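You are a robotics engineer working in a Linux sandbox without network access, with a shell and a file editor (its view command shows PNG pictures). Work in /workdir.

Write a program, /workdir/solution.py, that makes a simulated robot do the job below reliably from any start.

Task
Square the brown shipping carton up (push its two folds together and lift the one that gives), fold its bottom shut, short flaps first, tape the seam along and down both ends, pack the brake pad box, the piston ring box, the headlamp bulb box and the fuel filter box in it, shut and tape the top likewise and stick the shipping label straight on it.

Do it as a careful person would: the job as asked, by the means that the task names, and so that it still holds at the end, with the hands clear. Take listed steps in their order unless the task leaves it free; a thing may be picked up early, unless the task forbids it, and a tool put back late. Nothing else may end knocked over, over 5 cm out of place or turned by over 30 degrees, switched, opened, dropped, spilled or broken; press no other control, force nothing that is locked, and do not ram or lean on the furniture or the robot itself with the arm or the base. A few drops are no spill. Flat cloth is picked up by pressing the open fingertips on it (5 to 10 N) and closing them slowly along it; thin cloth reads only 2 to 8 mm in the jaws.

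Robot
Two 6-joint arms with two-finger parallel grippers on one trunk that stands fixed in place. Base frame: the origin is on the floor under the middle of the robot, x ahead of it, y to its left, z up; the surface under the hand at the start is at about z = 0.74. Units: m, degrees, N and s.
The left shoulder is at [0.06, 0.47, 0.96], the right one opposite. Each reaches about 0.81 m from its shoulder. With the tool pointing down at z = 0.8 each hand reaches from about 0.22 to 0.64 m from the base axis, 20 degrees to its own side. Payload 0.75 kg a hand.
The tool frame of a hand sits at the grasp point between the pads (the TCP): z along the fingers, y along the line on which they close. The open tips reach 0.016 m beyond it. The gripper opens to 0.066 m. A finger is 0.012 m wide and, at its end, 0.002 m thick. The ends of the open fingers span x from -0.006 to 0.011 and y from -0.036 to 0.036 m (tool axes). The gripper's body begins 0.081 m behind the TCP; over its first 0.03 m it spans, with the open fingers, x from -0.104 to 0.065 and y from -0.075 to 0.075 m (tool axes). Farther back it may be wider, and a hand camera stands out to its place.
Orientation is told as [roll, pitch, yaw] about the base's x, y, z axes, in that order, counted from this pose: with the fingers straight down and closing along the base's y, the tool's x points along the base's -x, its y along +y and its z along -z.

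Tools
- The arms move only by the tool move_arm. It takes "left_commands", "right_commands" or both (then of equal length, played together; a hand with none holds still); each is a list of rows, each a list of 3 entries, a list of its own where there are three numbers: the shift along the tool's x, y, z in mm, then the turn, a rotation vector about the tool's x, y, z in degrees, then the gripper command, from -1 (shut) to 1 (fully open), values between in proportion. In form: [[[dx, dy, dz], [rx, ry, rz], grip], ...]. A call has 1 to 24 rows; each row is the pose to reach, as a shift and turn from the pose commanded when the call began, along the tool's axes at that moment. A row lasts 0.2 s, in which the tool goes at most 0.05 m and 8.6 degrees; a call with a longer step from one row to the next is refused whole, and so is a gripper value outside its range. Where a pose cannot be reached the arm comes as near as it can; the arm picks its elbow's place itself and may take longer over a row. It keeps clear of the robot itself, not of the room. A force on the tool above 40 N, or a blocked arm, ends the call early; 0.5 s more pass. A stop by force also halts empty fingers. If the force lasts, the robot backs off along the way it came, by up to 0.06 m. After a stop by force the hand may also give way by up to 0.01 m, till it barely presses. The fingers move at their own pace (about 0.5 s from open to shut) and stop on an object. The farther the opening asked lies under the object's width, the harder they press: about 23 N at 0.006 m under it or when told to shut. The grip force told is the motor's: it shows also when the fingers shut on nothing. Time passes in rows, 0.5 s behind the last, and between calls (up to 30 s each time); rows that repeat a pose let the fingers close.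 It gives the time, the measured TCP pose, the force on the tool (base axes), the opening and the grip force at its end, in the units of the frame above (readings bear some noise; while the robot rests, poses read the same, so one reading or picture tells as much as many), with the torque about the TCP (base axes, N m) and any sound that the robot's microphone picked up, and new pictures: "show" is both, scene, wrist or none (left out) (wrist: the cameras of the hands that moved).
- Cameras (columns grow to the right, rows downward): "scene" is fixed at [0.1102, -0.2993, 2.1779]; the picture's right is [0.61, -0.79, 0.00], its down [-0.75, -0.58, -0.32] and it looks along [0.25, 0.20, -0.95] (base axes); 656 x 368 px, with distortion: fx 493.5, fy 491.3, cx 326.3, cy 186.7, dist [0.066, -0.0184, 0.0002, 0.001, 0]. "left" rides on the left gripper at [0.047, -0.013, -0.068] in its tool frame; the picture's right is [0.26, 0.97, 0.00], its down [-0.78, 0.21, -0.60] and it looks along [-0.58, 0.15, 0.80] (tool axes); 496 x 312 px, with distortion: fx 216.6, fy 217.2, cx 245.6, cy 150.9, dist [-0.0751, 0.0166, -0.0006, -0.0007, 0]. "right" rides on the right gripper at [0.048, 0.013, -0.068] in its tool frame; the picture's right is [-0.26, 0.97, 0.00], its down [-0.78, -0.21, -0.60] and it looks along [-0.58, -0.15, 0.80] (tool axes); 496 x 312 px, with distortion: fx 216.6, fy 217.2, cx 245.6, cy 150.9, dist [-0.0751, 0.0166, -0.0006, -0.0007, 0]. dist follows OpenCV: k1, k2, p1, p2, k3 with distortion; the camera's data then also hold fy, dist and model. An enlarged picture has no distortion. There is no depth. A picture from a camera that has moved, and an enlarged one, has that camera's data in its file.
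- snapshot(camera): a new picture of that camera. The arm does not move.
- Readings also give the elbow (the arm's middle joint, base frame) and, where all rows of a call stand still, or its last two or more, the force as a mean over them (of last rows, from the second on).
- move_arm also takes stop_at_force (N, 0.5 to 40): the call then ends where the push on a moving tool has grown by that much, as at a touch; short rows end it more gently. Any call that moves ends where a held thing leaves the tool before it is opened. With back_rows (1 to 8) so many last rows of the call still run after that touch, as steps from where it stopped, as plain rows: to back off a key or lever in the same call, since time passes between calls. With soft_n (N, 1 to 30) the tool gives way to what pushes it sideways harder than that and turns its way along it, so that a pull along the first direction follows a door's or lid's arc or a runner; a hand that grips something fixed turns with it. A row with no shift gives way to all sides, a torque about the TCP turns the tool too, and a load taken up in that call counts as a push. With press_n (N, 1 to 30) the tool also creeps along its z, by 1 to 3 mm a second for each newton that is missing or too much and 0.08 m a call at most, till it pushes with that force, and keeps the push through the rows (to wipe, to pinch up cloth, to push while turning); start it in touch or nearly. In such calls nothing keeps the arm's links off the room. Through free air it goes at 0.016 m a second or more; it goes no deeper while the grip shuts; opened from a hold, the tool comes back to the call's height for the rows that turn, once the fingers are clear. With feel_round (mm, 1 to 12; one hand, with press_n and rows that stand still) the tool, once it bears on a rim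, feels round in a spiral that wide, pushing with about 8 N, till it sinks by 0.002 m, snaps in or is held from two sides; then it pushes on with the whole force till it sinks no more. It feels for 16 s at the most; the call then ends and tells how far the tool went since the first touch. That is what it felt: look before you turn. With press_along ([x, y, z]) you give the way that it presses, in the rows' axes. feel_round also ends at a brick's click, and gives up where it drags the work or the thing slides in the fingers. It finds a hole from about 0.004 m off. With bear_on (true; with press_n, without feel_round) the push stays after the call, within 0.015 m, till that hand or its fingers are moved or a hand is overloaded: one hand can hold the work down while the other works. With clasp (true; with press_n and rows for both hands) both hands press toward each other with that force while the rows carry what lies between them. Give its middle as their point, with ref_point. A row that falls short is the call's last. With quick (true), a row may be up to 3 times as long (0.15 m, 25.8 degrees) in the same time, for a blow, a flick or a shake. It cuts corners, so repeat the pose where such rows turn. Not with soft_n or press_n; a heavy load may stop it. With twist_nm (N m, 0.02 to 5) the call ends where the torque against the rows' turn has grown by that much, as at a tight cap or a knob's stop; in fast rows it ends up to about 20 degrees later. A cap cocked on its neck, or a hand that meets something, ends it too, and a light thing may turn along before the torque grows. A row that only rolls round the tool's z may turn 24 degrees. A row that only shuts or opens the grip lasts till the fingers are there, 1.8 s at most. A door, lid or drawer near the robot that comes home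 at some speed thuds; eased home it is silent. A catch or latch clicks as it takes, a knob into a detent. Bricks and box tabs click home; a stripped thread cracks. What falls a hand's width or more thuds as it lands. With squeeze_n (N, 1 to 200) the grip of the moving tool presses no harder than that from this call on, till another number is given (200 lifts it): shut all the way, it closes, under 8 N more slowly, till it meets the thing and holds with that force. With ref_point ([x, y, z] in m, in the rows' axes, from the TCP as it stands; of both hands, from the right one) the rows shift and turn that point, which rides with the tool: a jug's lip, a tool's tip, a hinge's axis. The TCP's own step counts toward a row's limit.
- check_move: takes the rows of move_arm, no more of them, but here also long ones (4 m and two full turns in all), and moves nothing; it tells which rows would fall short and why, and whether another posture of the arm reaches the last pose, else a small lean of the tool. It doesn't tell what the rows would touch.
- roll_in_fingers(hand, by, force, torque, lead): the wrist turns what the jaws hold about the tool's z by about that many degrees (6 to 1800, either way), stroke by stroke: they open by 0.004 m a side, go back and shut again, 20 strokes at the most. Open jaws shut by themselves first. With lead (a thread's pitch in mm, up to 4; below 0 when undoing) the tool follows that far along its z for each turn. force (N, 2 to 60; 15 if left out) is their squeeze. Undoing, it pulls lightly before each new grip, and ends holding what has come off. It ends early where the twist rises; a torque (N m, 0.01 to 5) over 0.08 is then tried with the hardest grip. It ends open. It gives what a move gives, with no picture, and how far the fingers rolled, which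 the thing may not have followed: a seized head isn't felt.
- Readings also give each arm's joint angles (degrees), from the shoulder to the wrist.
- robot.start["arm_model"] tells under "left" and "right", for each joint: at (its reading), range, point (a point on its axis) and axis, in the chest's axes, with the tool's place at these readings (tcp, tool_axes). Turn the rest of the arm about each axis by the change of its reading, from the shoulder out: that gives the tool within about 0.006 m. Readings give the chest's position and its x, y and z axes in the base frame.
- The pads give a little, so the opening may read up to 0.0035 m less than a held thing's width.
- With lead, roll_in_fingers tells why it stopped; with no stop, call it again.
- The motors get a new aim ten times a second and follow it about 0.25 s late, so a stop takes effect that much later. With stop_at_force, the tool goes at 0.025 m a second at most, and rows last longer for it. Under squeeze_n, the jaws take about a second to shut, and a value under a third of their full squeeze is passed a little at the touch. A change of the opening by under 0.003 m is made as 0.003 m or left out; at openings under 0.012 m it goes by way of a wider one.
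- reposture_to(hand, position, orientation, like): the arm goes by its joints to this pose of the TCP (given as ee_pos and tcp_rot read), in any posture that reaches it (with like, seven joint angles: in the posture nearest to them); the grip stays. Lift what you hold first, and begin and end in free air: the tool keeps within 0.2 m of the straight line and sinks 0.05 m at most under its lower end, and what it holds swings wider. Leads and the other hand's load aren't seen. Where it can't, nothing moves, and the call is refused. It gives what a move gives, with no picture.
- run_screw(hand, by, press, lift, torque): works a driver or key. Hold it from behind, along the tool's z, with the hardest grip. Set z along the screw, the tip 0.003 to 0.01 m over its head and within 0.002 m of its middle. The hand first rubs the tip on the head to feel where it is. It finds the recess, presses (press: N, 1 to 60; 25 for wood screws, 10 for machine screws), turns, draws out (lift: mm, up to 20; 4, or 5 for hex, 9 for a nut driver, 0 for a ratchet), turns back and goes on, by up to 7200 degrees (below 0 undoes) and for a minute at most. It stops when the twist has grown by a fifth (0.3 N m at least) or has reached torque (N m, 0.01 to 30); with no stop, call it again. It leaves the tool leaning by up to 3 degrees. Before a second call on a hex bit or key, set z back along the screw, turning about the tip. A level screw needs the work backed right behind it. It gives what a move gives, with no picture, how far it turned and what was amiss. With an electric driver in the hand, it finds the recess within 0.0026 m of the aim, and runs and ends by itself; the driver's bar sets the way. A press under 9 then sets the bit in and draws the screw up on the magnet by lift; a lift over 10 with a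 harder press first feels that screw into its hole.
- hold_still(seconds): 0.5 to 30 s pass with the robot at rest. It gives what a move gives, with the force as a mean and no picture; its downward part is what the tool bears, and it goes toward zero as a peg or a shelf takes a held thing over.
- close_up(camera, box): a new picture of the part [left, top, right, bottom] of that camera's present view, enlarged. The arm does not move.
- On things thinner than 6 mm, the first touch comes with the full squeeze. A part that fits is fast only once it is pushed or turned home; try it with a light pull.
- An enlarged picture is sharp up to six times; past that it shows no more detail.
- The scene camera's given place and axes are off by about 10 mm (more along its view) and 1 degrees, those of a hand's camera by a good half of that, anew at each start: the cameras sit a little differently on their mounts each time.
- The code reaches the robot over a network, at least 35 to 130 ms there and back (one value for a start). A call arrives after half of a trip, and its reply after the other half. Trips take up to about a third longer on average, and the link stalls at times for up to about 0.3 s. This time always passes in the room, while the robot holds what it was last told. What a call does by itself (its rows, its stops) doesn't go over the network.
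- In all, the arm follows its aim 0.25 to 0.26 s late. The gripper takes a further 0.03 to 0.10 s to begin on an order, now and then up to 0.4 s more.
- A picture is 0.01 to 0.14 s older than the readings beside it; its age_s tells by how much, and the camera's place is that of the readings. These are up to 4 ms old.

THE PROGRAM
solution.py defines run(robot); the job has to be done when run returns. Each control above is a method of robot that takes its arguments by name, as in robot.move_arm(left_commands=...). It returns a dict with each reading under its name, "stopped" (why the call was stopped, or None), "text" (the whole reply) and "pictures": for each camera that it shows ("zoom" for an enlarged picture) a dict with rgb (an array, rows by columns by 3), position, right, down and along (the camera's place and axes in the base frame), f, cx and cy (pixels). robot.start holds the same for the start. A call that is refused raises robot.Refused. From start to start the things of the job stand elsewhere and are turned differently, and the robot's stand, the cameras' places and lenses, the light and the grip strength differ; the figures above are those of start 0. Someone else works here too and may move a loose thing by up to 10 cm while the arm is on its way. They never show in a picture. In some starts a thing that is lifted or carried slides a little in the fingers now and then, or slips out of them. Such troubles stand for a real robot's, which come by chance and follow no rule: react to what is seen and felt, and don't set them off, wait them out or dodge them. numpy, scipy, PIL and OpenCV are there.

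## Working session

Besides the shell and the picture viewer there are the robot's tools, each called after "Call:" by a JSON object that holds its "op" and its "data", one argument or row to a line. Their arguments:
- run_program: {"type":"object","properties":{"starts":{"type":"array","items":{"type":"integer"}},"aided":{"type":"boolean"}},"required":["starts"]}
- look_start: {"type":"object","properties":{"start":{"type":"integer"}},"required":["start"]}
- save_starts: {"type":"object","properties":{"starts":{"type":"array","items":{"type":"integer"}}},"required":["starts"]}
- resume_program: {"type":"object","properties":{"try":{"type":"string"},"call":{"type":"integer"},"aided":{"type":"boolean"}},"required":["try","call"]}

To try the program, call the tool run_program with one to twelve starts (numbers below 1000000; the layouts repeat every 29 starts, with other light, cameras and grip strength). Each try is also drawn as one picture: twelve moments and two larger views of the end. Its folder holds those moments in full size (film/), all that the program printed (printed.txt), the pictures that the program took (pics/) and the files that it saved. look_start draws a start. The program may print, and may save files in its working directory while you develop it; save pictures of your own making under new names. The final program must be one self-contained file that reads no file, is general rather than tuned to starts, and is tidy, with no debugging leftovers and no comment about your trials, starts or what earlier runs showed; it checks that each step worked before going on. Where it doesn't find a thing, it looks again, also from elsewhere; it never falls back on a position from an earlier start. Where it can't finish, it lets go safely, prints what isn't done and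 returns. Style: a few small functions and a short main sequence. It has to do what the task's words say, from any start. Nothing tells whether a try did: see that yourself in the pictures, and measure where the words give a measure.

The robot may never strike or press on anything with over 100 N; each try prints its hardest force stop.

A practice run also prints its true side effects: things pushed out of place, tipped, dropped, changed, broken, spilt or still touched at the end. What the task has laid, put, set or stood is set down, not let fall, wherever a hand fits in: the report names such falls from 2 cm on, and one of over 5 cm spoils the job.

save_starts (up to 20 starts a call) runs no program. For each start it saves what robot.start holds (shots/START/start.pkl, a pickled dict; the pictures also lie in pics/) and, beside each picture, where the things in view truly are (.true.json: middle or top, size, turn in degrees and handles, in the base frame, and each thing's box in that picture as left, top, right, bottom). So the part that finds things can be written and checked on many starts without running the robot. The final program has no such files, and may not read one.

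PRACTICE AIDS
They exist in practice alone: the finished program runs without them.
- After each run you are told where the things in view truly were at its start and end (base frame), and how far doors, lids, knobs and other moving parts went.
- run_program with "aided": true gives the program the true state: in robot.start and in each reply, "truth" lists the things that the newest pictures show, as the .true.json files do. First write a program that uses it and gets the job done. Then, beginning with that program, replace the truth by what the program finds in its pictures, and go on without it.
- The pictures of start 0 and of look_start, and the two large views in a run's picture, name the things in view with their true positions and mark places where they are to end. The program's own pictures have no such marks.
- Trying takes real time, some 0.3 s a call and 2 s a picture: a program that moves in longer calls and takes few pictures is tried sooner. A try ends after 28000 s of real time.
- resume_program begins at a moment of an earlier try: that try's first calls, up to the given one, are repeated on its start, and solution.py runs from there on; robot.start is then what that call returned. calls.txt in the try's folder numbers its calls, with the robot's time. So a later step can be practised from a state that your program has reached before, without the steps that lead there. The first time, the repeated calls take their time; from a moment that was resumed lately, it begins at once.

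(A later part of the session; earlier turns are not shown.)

```bash
cd /workdir && cat src/core.py
```

```text
"""Squares up a shipping carton, tapes its bottom, packs it, tapes its top and labels it.

Lengths are in metres, angles in degrees and poses are 4 x 4 matrices in the base frame.
A hand's pose is that of the point between its fingertips.
"""
import re
from contextlib import suppress
from dataclasses import dataclass, replace
from functools import cached_property
from itertools import cycle, groupby, product

import cv2
import numpy as np
from numpy.linalg import inv, norm
from scipy.ndimage import map_coordinates
from scipy.optimize import least_squares
from scipy.spatial import KDTree
from scipy.spatial.transform import Rotation

X, Y, Z = np.eye(3)
LEFT, RIGHT = 'left', 'right'
SIDE = {LEFT: 1, RIGHT: -1}
SHUT, OPEN = -1.0, 1.0
TABLE = 0.74
DOWN = np.diag([-1.0, 1.0, -1.0])


class Trouble(Exception):
    """A step did not go as it should."""


# ---------------------------------------------------------------- geometry

def vec(*values):
    return np.array(values, float)


def unit(v):
    return v / norm(v)


def heading(az):
    return np.transpose([np.cos(np.radians(az)), np.sin(np.radians(az)), 0 * az])


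def azimuth(v):
    return np.degrees(np.arctan2(v[1], v[0]))


def wrapped(angle, period=360):
    return (angle + period / 2) % period - period / 2


def turn(axis, angle):
    return cv2.Rodrigues(unit(axis) * np.radians(angle))[0]


def turn_vector(rotation):
    return Rotation.from_matrix(rotation).as_rotvec(degrees=True)


def lean(az, tilt, roll=0):
    """Fingers `tilt` off straight down toward `az`; with no roll they close level, camera below."""
    return turn(Z, az) @ turn(Y, -tilt) @ DOWN @ turn(Z, roll)


def pose(point, rotation=np.eye(3)):
    frame = np.eye(4)
    frame[:3, :3], frame[:3, 3] = rotation, point
    return frame


def at(frame, points):
    return np.asarray(points, float) @ frame[:3, :3].T + frame[:3, 3]


def shifted(frame, shift):
    return pose(frame[:3, 3] + shift, frame[:3, :3])


def backed(frame, distance):
    return shifted(frame, -distance * frame[:3, 2])


def turned(frame, pivot, axis, angle):
    return pose(pivot, turn(axis, angle)) @ shifted(frame, -pivot)


def nudge(values):
    """A frame from a shift and a rotation vector."""
    return pose(values[:3], cv2.Rodrigues(np.radians(values[3:]))[0])


def blend(a, b, share):
    rotation = cv2.Rodrigues(np.radians(turn_vector(a[:3, :3].T @ b[:3, :3])) * share)[0]
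    return pose(a[:3, 3] + share * (b[:3, 3] - a[:3, 3]), a[:3, :3] @ rotation)


def apart(a, b):
    return norm(a[:3, 3] - b[:3, 3]), norm(turn_vector(a[:3, :3].T @ b[:3, :3]))


def sweep(first, last, step=10):
    return np.linspace(first, last, int(abs(last - first) / step) + 2)


def box_distance(points, frame, half):
    beyond = np.abs(at(inv(frame), points)) - half
    return norm(np.maximum(beyond, 0), axis=-1) + np.minimum(beyond.max(-1), 0)


# ---------------------------------------------------------------- the arms

SHOULDER = {hand: vec(0.06, 0.47 * side, 0.96) for hand, side in SIDE.items()}
UPPER_ARM, FOREARM, HAND, TIP, REACH = vec(0.06, 0, 0.3), 0.3, 0.216, 0.016, 0.59
LOWEST, HIGHEST = vec(-175, -104, 2, -175, -105, -175), vec(175, 70, 178, 175, 126, 175)
STIFFNESS = vec(80, 210, 210, 25, 80, 8)  # N m per radian
SAG, MOST_GIVE = 0.006, 0.062
HAND_BALLS = np.array([(0, y, z, r) for y, z, r in ((0, -0.16, 0.04), (0, -0.216, 0.04))]
                      + [(0, s * y, z, r) for s in (-1, 1) for y, z, r in
                         ((0.03, -0.008, 0.008), (0.03, -0.055, 0.02), (0.055, -0.118, 0.028))]
                      + [(-0.08, 0, -0.115, 0.028), (0.04, 0, -0.115, 0.028)])


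def joint_frames(hand, joints):
    """Each joint's axis and a point on it, and the hand's pose."""
    roll = -SIDE[hand] * Z
    point, rotation, axes, points = SHOULDER[hand], np.eye(3), [], []
    links = (0 * Z, UPPER_ARM, FOREARM * Z, 0 * Z, 0 * Z, HAND * Z)
    for angle, axis, link in zip(joints, (roll, Y, Y, roll, Y, roll), links):
        axes.append(rotation @ axis)
        points.append(point)
        rotation = rotation @ turn(axis, angle)
        point = point + rotation @ link
    return np.array(axes), np.array(points), pose(point, rotation)


def arm_balls(hand, joints):
    """Centres and radii of balls that fill the arm."""
    _, points, frame = joint_frames(hand, joints)
    links = np.vstack([np.linspace(points[k], points[k + 1], 6) for k in (1, 2)])
    return np.vstack([links, at(frame, HAND_BALLS[:, :3])]), np.r_[[0.045] * len(links), HAND_BALLS[:, 3]]


def postures(hand, frame):
    """Both sets of joint angles that give this pose."""
    side, upper = SIDE[hand], norm(UPPER_ARM)
    wrist = frame[:3, 3] - HAND * frame[:3, 2] - SHOULDER[hand]
    span = min(norm(wrist), upper + FOREARM - 1e-6)
    rise = np.arctan2(norm(wrist[:2]), wrist[2]) - np.arccos((upper ** 2 + span ** 2 - FOREARM ** 2) / (2 * upper * span))
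    bend = np.arccos((span ** 2 - upper ** 2 - FOREARM ** 2) / (2 * upper * FOREARM))
    crank = np.arctan2(UPPER_ARM[0], UPPER_ARM[2])
    arm = vec(-side * azimuth(wrist), np.degrees(rise - crank), np.degrees(bend + crank))
    rest = (turn(Z, azimuth(wrist)) @ turn(Y, arm[1] + arm[2])).T @ frame[:3, :3]
    first, last = -side * azimuth(rest[:, 2]), -side * azimuth(rest[2] * vec(-1, 1, 1))
    pitch = np.degrees(np.arccos(np.clip(rest[2, 2], -1, 1)))
    return np.r_[arm, first, pitch, last], np.r_[arm, wrapped(first + 180), -pitch, wrapped(last + 180)]


def following(hand, frame, joints):
    """The posture for this pose that a smooth move from these joint angles ends in."""
    return joints + min((wrapped(other - joints) for other in postures(hand, frame)), key=norm)


def legs(hand, path, joints):
    """For each leg of a path begun in this posture, the postures that it passes."""
    for frame in path:
        start, passed = joint_frames(hand, joints)[2], []
        for share in np.linspace(0, 1, int(apart(start, frame)[1] / 15) + 2)[1:]:
            joints = following(hand, blend(start, frame, share), joints)
            passed.append(joints)
        yield passed


def joint_room(hand, path, joints):
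    """How far the joints stay from their limits along a path begun in this posture."""
    passed = np.vstack([*legs(hand, path, joints)])
    return min((passed - LOWEST).min(), (HIGHEST - passed).min())


def stretch(hand, frame):
    return norm(backed(frame, HAND)[:3, 3] - SHOULDER[hand])


def seconds_for(hand, a, b, speed, spin, laden):
    """A nearly straight arm has to bend slowly, or the friction of its elbow reads as a blow."""
    spans = stretch(hand, a), stretch(hand, b)
    bending = np.interp(max(spans) + 0.035 * laden, (0.53, 0.57, 0.59, 0.62), (0.25, 0.06, 0.025, 0.015))
    return max(*np.divide(apart(a, b), (speed, spin)), np.ptp(spans) / bending)


def within_reach(hand, frame, tool=(0, 0, 0)):
    """The pose, leant toward the shoulder about the fingertips or a tool as far as the arm's length and swing call for."""
    pivot = at(frame, tool)
    axis, best, least = np.cross(SHOULDER[hand] - pivot, pivot - backed(frame, HAND)[:3, 3]), frame, np.inf
    for angle in range(60):
        leant = turned(frame, pivot, axis, angle)
        excess = 1000 * max(stretch(hand, leant) - REACH, 0) + max(postures(hand, leant)[0][1] + 4 - HIGHEST[1], 0)
        if excess >= least:
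            break
        best, least = leant, excess
    return best


def raised(joints, angle):
    """The posture lifted at the shoulder, but not so far that the wrist comes over it."""
    wrist = turn(Y, joints[1]) @ (UPPER_ARM + turn(Y, joints[2]) @ Z * FOREARM)
    return joints - vec(0, np.clip(np.degrees(np.arctan2(wrist[0], wrist[2])) - 25, 0, angle), 0, 0, 0, 0)


def between(route):
    """Postures a few degrees apart along a way through these."""
    return route[:1] + [joints for a, b in zip(route, route[1:])
                        for joints in np.linspace(a, b, int(np.ceil(np.abs(b - a).max() / 6)) + 1)[1:]]


def opened(width):
    """The gripper command for this opening."""
    return min(OPEN, width / 0.033 - 1)


class Arms:
    """Moves the hands along paths of poses and keeps track of what they were told."""

    def __init__(self, robot):
        self.robot, self.reading, self.heard, self.row = robot, robot.start, '', 0
        self.grips = {hand: OPEN for hand in SIDE}
        self.offsets = {hand: np.zeros(6) for hand in SIDE}  # by how much the joints truly lie beyond their readings
        self.aim = {hand: self.read_pose(hand) for hand in SIDE}  # the last command, as the readings would give it
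        self.lag = {hand: SAG * Z for hand in SIDE}
        self.tool = {hand: 0 * Z for hand in SIDE}  # the point of each hand that is steered and that pushes
        self.obstacles = {}

    def read_pose(self, hand):
        rotation = Rotation.from_euler('xyz', self.reading[hand + '_tcp_rot'], degrees=True).as_matrix()
        return backed(pose(self.reading[hand + '_ee_pos'], rotation @ DOWN), -TIP)

    def joints(self, hand):
        return np.delete(self.reading[hand + '_joint angles'], 2) + self.offsets[hand]

    def pose(self, hand):
        return joint_frames(hand, self.joints(hand))[2]

    def aimed_joints(self, hand):
        return following(hand, self.aim[hand], self.joints(hand)) + self.offsets[hand]

    def opening(self, hand):
        return self.reading[hand + '_finger_gap']

    def goal(self, hand):
        return shifted(joint_frames(hand, self.aimed_joints(hand))[2], -self.lag[hand])

    def error(self, hand, goal):
        return at(goal, self.tool[hand]) - at(self.pose(hand), self.tool[hand])

    def holds(self, hand):
        return self.grips[hand] == SHUT and self.opening(hand) > 0.0015

    def call(self, name, aims, **arguments):
        try:
            self.reading = getattr(self.robot, name)(**arguments)
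        except self.robot.Refused as refusal:
            raise Trouble(str(refusal)) from None
        self.heard += ' '.join(line for line in self.reading['text'].splitlines() if line.startswith('heard'))
        self.aim.update({hand: self.read_pose(hand) for hand in aims} if self.reading['stopped'] else aims)
        if self.reading['stopped']:
            raise Trouble(self.reading['stopped'])

    def play(self, rows, **options):
        """Sends one pose for each row and hand."""
        for self.row in range(0, len(next(iter(rows.values()))), 24):
            commands, parts = {}, {hand: frames[self.row:self.row + 24] for hand, frames in rows.items()}
            for hand, frames in parts.items():
                steps = [inv(backed(self.aim[hand], TIP)) @ backed(frame, TIP) for frame in frames]
                commands[hand + '_commands'] = [
                    [(1000 * step[:3, 3]).tolist(), turn_vector(step[:3, :3]).tolist(), self.grips[hand]] for step in steps]
            self.call('move_arm', {hand: frames[-1] for hand, frames in parts.items()}, **commands, **options)

    def follow(self, paths, speed, spin, slowness=1, **options):
        """Friction can pass for a blow, and a flap between open fingers for a held thing, so a stopped path is taken up again, slowly."""
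        rows = {hand: [self.aim[hand]] for hand in paths}
        for step in zip(*paths.values()):
            ends = {hand: (rows[hand][-1], frame) for hand, frame in zip(paths, step)}
            seconds = slowness * max(seconds_for(hand, *leg, speed, spin, self.tool[hand].any()) for hand, leg in ends.items())
            count = max(1, int(np.ceil(seconds / 0.2)))
            for hand, leg in ends.items():
                rows[hand] += [blend(*leg, (row + 1) / count) for row in range(count)]
        try:
            self.play({hand: frames[1:] for hand, frames in rows.items()}, **options)
        except Trouble as trouble:
            stop = re.search(r'row (\d+).*(force|held thing)', str(trouble))
            if options or not stop or (slowness > 1 if stop[2] == 'force' else SHUT in map(self.grips.get, paths)):
                raise
            self.follow({hand: frames[self.row + int(stop[1]):] for hand, frames in rows.items()}, speed, spin, 3)

    def move(self, paths, speed=0.15, spin=35, **options):
        """Follows a pose or a list of poses for each hand named; two lists go in step."""
        aims = {}
        for hand, path in paths.items():
            path = [within_reach(hand, shifted(frame, self.lag[hand]), self.tool[hand]) for frame in np.reshape(path, (-1, 4, 4))]
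            aims[hand] = [joint_frames(hand, passed[-1] - self.offsets[hand])[2] for passed in legs(hand, path, self.joints(hand))]
        self.follow(aims, speed, spin, **options)

    def relax(self, hands=SIDE):
        self.lag.update({hand: SAG * Z for hand in hands})

    def shift(self, shifts, speed=0.15):
        """Moves from where the hands are, whatever they were pressing toward."""
        self.relax(shifts)
        self.move({hand: [self.pose(hand), shifted(self.pose(hand), shift)] for hand, shift in shifts.items()}, speed)

    def reach(self, paths, speed=0.12, tolerance=0.002):
        """Moves through free air and then makes up for the sag and friction of the joints."""
        self.move(paths, speed)
        goals = {hand: self.goal(hand) for hand in paths}
        for hand in paths:
            if apart(self.aim[hand], self.read_pose(hand))[0] > 0.04:  # rows are relative, and the robot has lost their origin
                self.reposture(hand, self.aimed_joints(hand))
        for _ in range(3):
            errors = {hand: self.error(hand, goal) for hand, goal in goals.items()}
            errors = {hand: error for hand, error in errors.items() if norm(error) > tolerance}
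            if not errors:
                break
            for hand, error in errors.items():
                self.lag[hand] = np.clip(self.lag[hand] + 0.8 * error, (-0.015, -0.015, -0.001), (0.015, 0.015, 0.025))
            self.move({hand: goals[hand] for hand in errors})

    def approach(self, paths):
        """Goes the last way to a thing slowly, and stops if it is met too soon."""
        self.move(paths, 0.04, stop_at_force=20)

    def track(self, frames, pushes=None, firm=True):
        """Moves on under load and makes up in the next move for what the hands fell short by, except into something firm."""
        pushes = pushes or {hand: 0 * Z for hand in frames}
        self.move({hand: self.pushing(hand, frame, pushes[hand]) for hand, frame in frames.items()}, 0.08, 25)
        for hand, frame in frames.items():
            error, way = self.error(hand, frame), firm * pushes[hand] / (norm(pushes[hand]) + 1e-9)
            self.lag[hand] = np.clip(self.lag[hand] + 0.6 * (error - error @ way * way), -0.035, 0.035)

    def touch(self, frames):
        """Sets fingertips down on what lies at these poses and gives the heights at which they came to rest."""
        for hand in frames:
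            self.lag[hand][2] = SAG
        self.move({hand: self.pushing(hand, frame, -7 * Z) for hand, frame in frames.items()}, 0.03)
        return {hand: self.pose(hand)[2, 3] for hand in frames}

    def wait(self, seconds):
        self.play({hand: [self.aim[hand]] * round(seconds / 0.2) for hand in SIDE})

    def set_down(self, hands):
        """Lowers what these hands hold until it bears on something, and lets go."""
        if hands:
            with suppress(Trouble):
                self.move({hand: pose((*self.pose(hand)[:2, 3], TABLE + 0.015), self.pose(hand)[:3, :3]) for hand in hands},
                          0.04, stop_at_force=14)
            with suppress(Trouble):
                self.grip({hand: opened(self.opening(hand) + 0.016) for hand in hands})

    def draw_back(self, hand):
        self.relax([hand])
        frame = self.pose(hand)
        rise = np.clip(TABLE + 0.33 - frame[2, 3], 0, 0.12)
        eased = shifted(frame, 0.05 * rise * Z)
        with suppress(Trouble):
            self.move({hand: [eased, backed(eased, rise / 2), shifted(backed(eased, rise / 2), rise * Z)]}, 0.08)

    def withdraw(self, hands=SIDE):
        """Frees the hands from whatever they were at."""
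        self.set_down([hand for hand in hands if self.holds(hand)])
        for hand in hands:
            self.tool[hand] = 0 * Z
            self.draw_back(hand)

    def pushing(self, hand, frame, force):
        """The pose to aim for so that the soft joints push with this force at `frame`."""
        frame = within_reach(hand, frame, self.tool[hand])
        axes, points, _ = joint_frames(hand, following(hand, frame, self.joints(hand)))
        levers = np.cross(axes, frame[:3, 3] - points)
        give = np.cross(axes, at(frame, self.tool[hand]) - points) @ force / STIFFNESS
        give *= min(1, MOST_GIVE / (norm(give @ levers) + 1e-9))
        return pose(frame[:3, 3] + give @ levers, cv2.Rodrigues(give @ axes)[0] @ frame[:3, :3])

    def grip(self, grips, rows=3, **options):
        self.grips.update({hand: float(grip) for hand, grip in grips.items()})
        self.play({hand: [self.aim[hand]] * rows for hand in grips}, **options)

    def clearance(self, hand, route):
        """The least room between the arm and its surroundings on a way through these postures."""
        centres, radii = (np.concatenate(part) for part in zip(*(arm_balls(hand, joints) for joints in between(route))))
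        other = LEFT if hand == RIGHT else RIGHT
        others, other_radii = arm_balls(other, self.joints(other))
        room = [box_distance(centres, *box) for box in self.obstacles.values()]
        room.append((norm(centres[:, None] - others, axis=-1) - other_radii).min(1))
        return (np.min(room, axis=0) - radii).min()

    def reposture(self, hand, joints):
        joints = joints - self.offsets[hand]
        frame = joint_frames(hand, joints)[2]
        angles = Rotation.from_matrix(frame[:3, :3] @ DOWN).as_euler('xyz', degrees=True)
        self.call('reposture_to', {hand: frame}, hand=hand, position=backed(frame, TIP)[:3, 3].tolist(),
                  orientation=angles.tolist(), like=np.insert(joints, 2, 0).tolist())

    def swing(self, hand, goal):
        """Goes by the joints to a posture, lifting the arm over what lies between."""
        start = self.joints(hand)
        if np.allclose(start, goal):
            return
        enough = min(0.04, self.clearance(hand, [start]), self.clearance(hand, [goal])) - 0.004
        best, room = None, -np.inf
        for up, down in sorted(product((0, 12, 25, 40, 60), repeat=2), key=sum):
            route = [start, raised(start, up), raised(goal, down), goal]
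            if room < enough and (found := self.clearance(hand, route)) > room:
                best, room = route, found
        self.relax([hand])
        # Rows cannot steer the wrist where it is straight, so that part is left to the joints.
        for straight, part in groupby(between(best)[1:], key=lambda joints: abs(joints[4]) < 15):
            part = list(part)
            if straight:
                for joints in part[::-6][::-1]:
                    self.reposture(hand, joints)
            else:
                self.move({hand: [joint_frames(hand, joints)[2] for joints in part]}, 0.24, 42)

    def travel(self, hand, *path):
        """Goes to the start of a path, in the posture from which all of it can be followed."""
        path = [within_reach(hand, frame) for frame in path]
        self.swing(hand, max(postures(hand, path[0]), key=lambda joints: min(joint_room(hand, path, joints), 12)
                             - 0.01 * norm(joints - self.joints(hand))))
```

```bash
cd /workdir && wc runs/137_start27/log.txt && grep -n -v "^ *[LR] " runs/137_start27/log.txt | cut -c1-200 | head -120
```

```text
  135  2442 10290 runs/137_start27/log.txt
1:== 1 square_up 61 t=145
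2:  63 (0.481,0.102) az 89 sh 2 lying fl [0 0 0 0] m 37 !! TRUE (0.481,0.109) az 89 sh 2 lying fl [0 0 0 0]
3:  65  L [201  59 395] F[-1 -2 -2] g0 R [-740  -68  464] F[-3 -4  2] g66 (0.481,0.109) az 89 sh 2 lying fl [0 0 0 0]  
4:  69  L [15  3  9] F[3 5 8] g0 (0.482,0.109) az 90 sh 2 lying fl [0 0 0 0]  
5:  71  (0.482,0.110) az 90 sh 2 lying fl [0 0 0 0]  
6:  73  L [21  4 48] F[-1  0 -4] g0 (0.482,0.111) az 90 sh 2 lying fl [0 0 0 0]  
7:  76 (0.481,0.103) az 89 sh 2 lying fl [0 0 0 0] m 36 !! TRUE (0.482,0.111) az 90 sh 2 lying fl [0 0 0 0]
8:  78  L [ 21   5 382] F[-2 -3  0] g0   
9:  86 reached L [212  -2  16] F[ 0 -2  2] g0 R [-223    2   12] F[-4  5  1] g0   
10:  89  L [213  -1   5] F[ 2  7 20] g0 R [-221    4   -6] F[-7  8 18] g0   
11:  91  L [213   3  71] F[ 0  0 -3] g0 R [-230    9   46] F[ 0  0 -3] g0   
12:  93    
13:  96  L [13  2  9] F[1 1 6] g0 R [-229    7   49] F[ 1 -1 -4] g0   
14:  98  L [11  4  8] F[6 6 6] g0 (0.479,0.096) az 90 sh 2 lying fl [0 0 0 0]  
15:  100  L [16  2 47] F[ 0  0 -4] g0   
16:Trouble in trying to square the carton up: no room for a finger beside a fold
17:  102  L [ 26   1 224] F[ 0  0 -3] g0   
18:  104  L [ 26   1 227] F[ 0  1 -4] g0 R [-228   15  218] F[ 1 -1 -3] g0   
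19:  108 (0.478,0.088) az 89 sh 2 lying fl [0 0 0 0] m 35 !! TRUE (0.479,0.096) az 90 sh 2 lying fl [0 0 0 0]
20:  110  L [ 87  86 538] F[ 0 -1 -1] g0 R [-421  -87  223] F[-1  5 -1] g0   
21:  117 reached L [212  -2  16] F[-1  0  2] g0 R [-224    1   12] F[-4  5  1] g0   
22:  120  L [216   3  -4] F[1 4 7] g0 R [-222   -1    3] F[-7  9 24] g0   
23:  122  L [216   7  62] F[-1  0 -4] g0 R [-230    3   56] F[ 1 -1 -5] g0   
24:  124    
25:  127  L [14  3  9] F[2 2 7] g0 R [-230    2   59] F[ 2 -2 -3] g0   
26:  129  L [14  4  8] F[-8 -5 10] g0 (0.480,0.104) az 90 sh 2 lying fl [0 0 0 0]  
27:  131  L [17  6 48] F[ 0  0 -3] g0 (0.479,0.104) az 90 sh 2 lying fl [0 0 0 0]  
28:Trouble in trying to square the carton up: no room for a finger beside a fold
29:  133  L [ 27   5 223] F[ 0 -1 -3] g0   
30:  135  L [ 27   4 225] F[-1 -1 -3] g0 R [-252   14  228] F[ 1 -1 -4] g0   
31:  139 (0.479,0.096) az 89 sh 2 lying fl [0 0 0 0] m 36 !! TRUE (0.479,0.104) az 90 sh 2 lying fl [0 0 0 0]
32:  141  L [ 37  20 358] F[-1 -3 -2] g0 R [-446  -82  232] F[-1  3  0] g0   
33:  148 reached L [215  -3  16] F[-1 -2  2] g0 R [-227    3   13] F[-4  6  0] g0   
34:  151  L [216   4  -4] F[ 0 -1  3] g0 R [-224    1    4] F[-8 10 26] g0   
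35:  153  L [215   7  63] F[ 0  0 -3] g0 R [-233    5   56] F[ 0 -1 -4] g0   
36:  155    
37:  158  L [15  4  8] F[3 6 9] g0 R [-232    4   59] F[ 1  0 -3] g0   
38:  160  L [15  4  9] F[-9 -4 10] g0 (0.480,0.110) az 90 sh 2 lying fl [0 0 0 0]  
39:  162  L [18  7 48] F[ 0  0 -5] g0   
40:Trouble in trying to square the carton up: no room for a finger beside a fold
41:  164  L [ 29   6 225] F[-1  0 -3] g0   
42:  166  L [ 29   6 227] F[ 0 -2 -3] g0 R [-253   15  228] F[ 1 -1 -4] g0   
43:  170 (0.480,0.103) az 89 sh 2 lying fl [0 0 0 0] m 36 !! TRUE (0.480,0.110) az 90 sh 2 lying fl [0 0 0 0]
44:  172  L [ 39  21 361] F[-1 -2 -3] g0 R [-447  -84  233] F[-1  5 -1] g0   
45:  179 reached L [215  -3  16] F[ 0 -2  2] g0 R [-227    3   12] F[-4  5  2] g0   
46:  182  L [218   0   4] F[ 1  6 20] g0 R [-222    5   -5] F[-3  4 15] g0   
47:  184  L [216   5  70] F[ 0  1 -4] g0 R [-231   10   47] F[ 0 -1 -4] g0   
48:  186    
49:  189  L [14  5  8] F[5 7 9] g0 R [-231    9   49] F[ 1 -1 -4] g0   
50:  191  L [14  5  8] F[7 7 6] g0 (0.480,0.093) az 90 sh 2 lying fl [0 0 0 0]  
51:  193  L [18  6 47] F[-1  0 -3] g0 (0.479,0.093) az 90 sh 2 lying fl [0 0 0 0]  
52:Trouble in trying to square the carton up: no room for a finger beside a fold
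53:  195  L [ 28   5 223] F[ 0  0 -3] g0   
54:  197  L [ 28   4 225] F[-2 -3 -2] g0 R [-228   19  218] F[ 0 -1 -3] g0   
55:  201 (0.479,0.085) az 89 sh 2 lying fl [0 0 0 0] m 35 !! TRUE (0.479,0.093) az 90 sh 2 lying fl [0 0 0 0]
56:  203  L [ 89  87 536] F[ 0 -1 -2] g0 R [-421  -82  222] F[0 0 0] g0   
57:  210 reached L [212  -2  16] F[-1 -1  2] g0 R [-223    1   13] F[-5  5  2] g0 (0.480,0.093) az 90 sh 2 lying fl [0 0 0 0]  
58:  213  L [214   5  -5] F[1 0 6] g0 R [-221    0    3] F[-7 10 24] g0   
59:  215  L [213   9  61] F[-1  0 -4] g0 R [-229    3   55] F[ 0  0 -5] g0   
60:  217    
61:  220  L [14  4  9] F[0 2 8] g0 R [-229    2   58] F[ 2 -1 -4] g0   
62:  222  L [13  4  9] F[-9 -5  8] g0 (0.480,0.101) az 90 sh 2 lying fl [0 0 0 0]  
63:  224  L [18  6 47] F[ 1  0 -4] g0   
64:Trouble in trying to square the carton up: no room for a finger beside a fold
65:  226  L [ 28   5 222] F[-1  0 -3] g0   
66:  228  L [ 28   4 226] F[ 1  1 -3] g0 R [-250   14  227] F[ 1 -1 -3] g0   
67:  232 (0.479,0.093) az 89 sh 2 lying fl [0 0 0 0] m 36 !! TRUE (0.480,0.101) az 90 sh 2 lying fl [0 0 0 0]
68:  234  L [ 39  20 361] F[-3 -4  1] g0 R [-444  -82  229] F[-1  4 -1] g0   
69:  241 reached L [212  -3  16] F[-1 -1  1] g0 R [-224    3   11] F[-4  5  1] g0   
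70:  244  L [214   4  -4] F[ 0 -1  3] g0 R [-221    1   -2] F[-1  1 15] g0   
71:  246  L [200  12  -4] F[8 3 5] g0 R [-214    5   -1] F[-11   3   1] g0 (0.482,0.107) az 89 sh 2 lying fl [0 0 0 0]  
72:  248  R [-214    5    5] F[-8 -1 -5] g0 (0.481,0.105) az 89 sh 2 lying fl [0 0 0 0]  
73:  250  L [200   9  -9] F[19  5  5] g0 R [-213    6    4] F[-19   0  -3] g0 (0.483,0.106) az 89 sh 6 lying fl [0 0 0 0]  
74:  252  R [-203    6   36] F[-14  -1   1] g0 (0.486,0.115) az 90 sh 29 lying fl [0 0 0 0]  
75:  254  L [133  10 -75] F[11  6  3] g0 R [-151    2   81] F[-1 -3 22] g0 (0.487,0.068) az 86 sh 81 lying fl [0 0 0 0]  
76:  256  L [273  15  85] F[-1  0 -3] g0 (0.483,0.072) az 88 sh 76 lying fl [0 0 0 0]  
77:   NOTE 257 stopped in row 15 (right hand): the force on the tool passed its limit at 40 N (the readings are from after the stop); the commanded pose is now the measured one
78:  258  R [-178   15   40] F[10 -6 -2] g0 (0.505,0.194) az 90 sh 74 lying fl [0 1 0 0]  
79:  260  R [-155   11   40] F[-7  3  2] g0 (0.501,0.208) az 89 sh 85 lying fl [0 1 0 0]  
80:  262  (0.501,0.209) az 88 sh 85 lying fl [0 1 0 0]  
81:  264  R [-83  17 223] F[14 -8  1] g0 (0.499,0.131) az 88 sh 24 lying fl [0 1 0 0]  
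82:  267 (0.498,0.122) az 88 sh 25 lying fl [ 3  0 -3  0] m 37 !! TRUE (0.499,0.131) az 88 sh 24 lying fl [0 1 0 0]
83:  269  R [-446 -188  401] F[ 1  0 -1] g66   
84:  272  R [-125  168  209] F[ 9 -4  1] g66 (0.500,0.131) az 89 sh 24 lying fl [0 1 0 0]  
85:   wrist (0.498,0.123) az 88 sh 23 lying fl [ 4  0 -3  0] !! TRUE (0.500,0.131) az 89 sh 24 lying fl [0 1 0 0]
86:  276    
87:  283 reached L [209   1 -19] F[1 6 2] g0 R [-220    1   59] F[ 3 -3  0] g0 (0.499,0.131) az 88 sh 24 lying fl [0 1 0 0]  
88:  289 reached R [-220    3   42] F[-1  0  1] g0 (0.500,0.131) az 89 sh 24 lying fl [0 1 0 0]  
89:  291  L [209  -4 -27] F[ 3 13 30] g0   
90:  293  L [199  -8 -26] F[ 9  5 23] g0 R [-186   20   47] F[-5  5  1] g0   
91:  295  L [191  -5 -12] F[3 5 4] g0 R [-70   7 144] F[-5  2  0] g0 (0.475,0.004) az 85 sh 12 lying fl [0 0 0 0]  
92:  297  L [190  -4 -12] F[4 6 5] g0 R [-58   4 131] F[ 5 -2  2] g0 (0.473,-0.013) az 84 sh 13 lying fl [0 0 0 0]  
93:  299  L [359   4 138] F[-1 -1 -4] g0 R [-58   3 129] F[ 6 -2  2] g0   
94:  301  R [ 62 -14  90] F[0 2 2] g0   
95:  303  L [359   2 142] F[ 0 -2 -3] g0   
96:  305  R [ 54 -12 218] F[ 2 -1 -3] g0   
97:  308 (0.471,-0.021) az 83 sh 13 lying fl [ 4 -2 -3  0] m 28 !! TRUE (0.473,-0.013) az 84 sh 13 lying fl [0 0 0 0]
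98:  310  L [360   2 144] F[ 0 -2 -2] g0 R [-295 -240  399] F[-3  6 -5] g66   
99:  313  R [-124  168  208] F[ 5 -2  0] g66   
100:   wrist (0.468,-0.021) az 83 sh 13 lying fl [ 4 -1 -3  0] !! TRUE (0.473,-0.013) az 84 sh 13 lying fl [0 0 0 0]
101:  317    
102:  324 reached L [213   1  -4] F[0 3 2] g0 R [-225    4   43] F[ 0 -1  1] g0   
103:  330 reached R [-225    5   24] F[ 1 -1  2] g0   
104:  332  L [215   5 -17] F[ 9 16 29] g0   
105:  334  L [211   0 -17] F[16 13 24] g0 R [-200   13   27] F[-4  4  1] g0   
106:  336  L [208  -1 -17] F[14 10 21] g0 R [-193   19   37] F[ 1 -1 -5] g0   
107:   NOTE 337 stopped in row 3 (left hand): the force on the tool passed its limit at 40 N (the readings are from after the stop); the commanded pose is now the measured one
108:  338  L [199  -2 -16] F[-1 -1 -1] g0 R [-181   24   43] F[ 2 -2  1] g0   
109:  340  L [195   3 -20] F[3 4 5] g0 R [-150   29   38] F[-2  3  1] g0 (0.465,-0.041) az 87 sh 16 lying fl [0 0 0 0]  
110:  342  L [252 -57  -4] F[-3 -6 -2] g0 R [-189   21   35] F[ 2 -1  4] g0 (0.451,-0.051) az 93 sh 4 lying tilt 12.5 z 0.776 fl [0 0 0 0]  
111:Trouble in trying to square the carton up: a fingertip slipped off its fold
112:  344  L [290 -52 165] F[-1  0 -4] g0 (0.450,-0.051) az 93 sh 4 lying tilt 13.0 z 0.776 fl [0 0 0 0]  
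113:  346  R [-204   36  195] F[ 0  0 -5] g0 (0.451,-0.052) az 92 sh 16 lying fl [0 0 0 0]  
114:  349 (0.449,-0.059) az 92 sh 16 lying fl [ 4 -2 -3 -1] m 34 
115:  351  L [292 -49 151] F[-1 -3 -2] g0 R [-371   -9  196] F[ 0 -4  0] g66 (0.451,-0.052) az 92 sh 16 lying fl [0 0 0 1]  
116:  354  R [-122  171  194] F[ 5 -2  0] g66   
117:   wrist (0.448,-0.060) az 91 sh 16 lying fl [ 4 -1 -3 -1] !! TRUE (0.451,-0.052) az 92 sh 16 lying fl [0 0 0 1]
118:  358    
119:  365 reached L [209  -1  -4] F[-1 -1  2] g0 R [-219    7   36] F[ 0 -1  2] g0   
120:  371 reached L [210   0  -5] F[0 0 1] g0 R [-221    6   15] F[0 1 3] g0   
```

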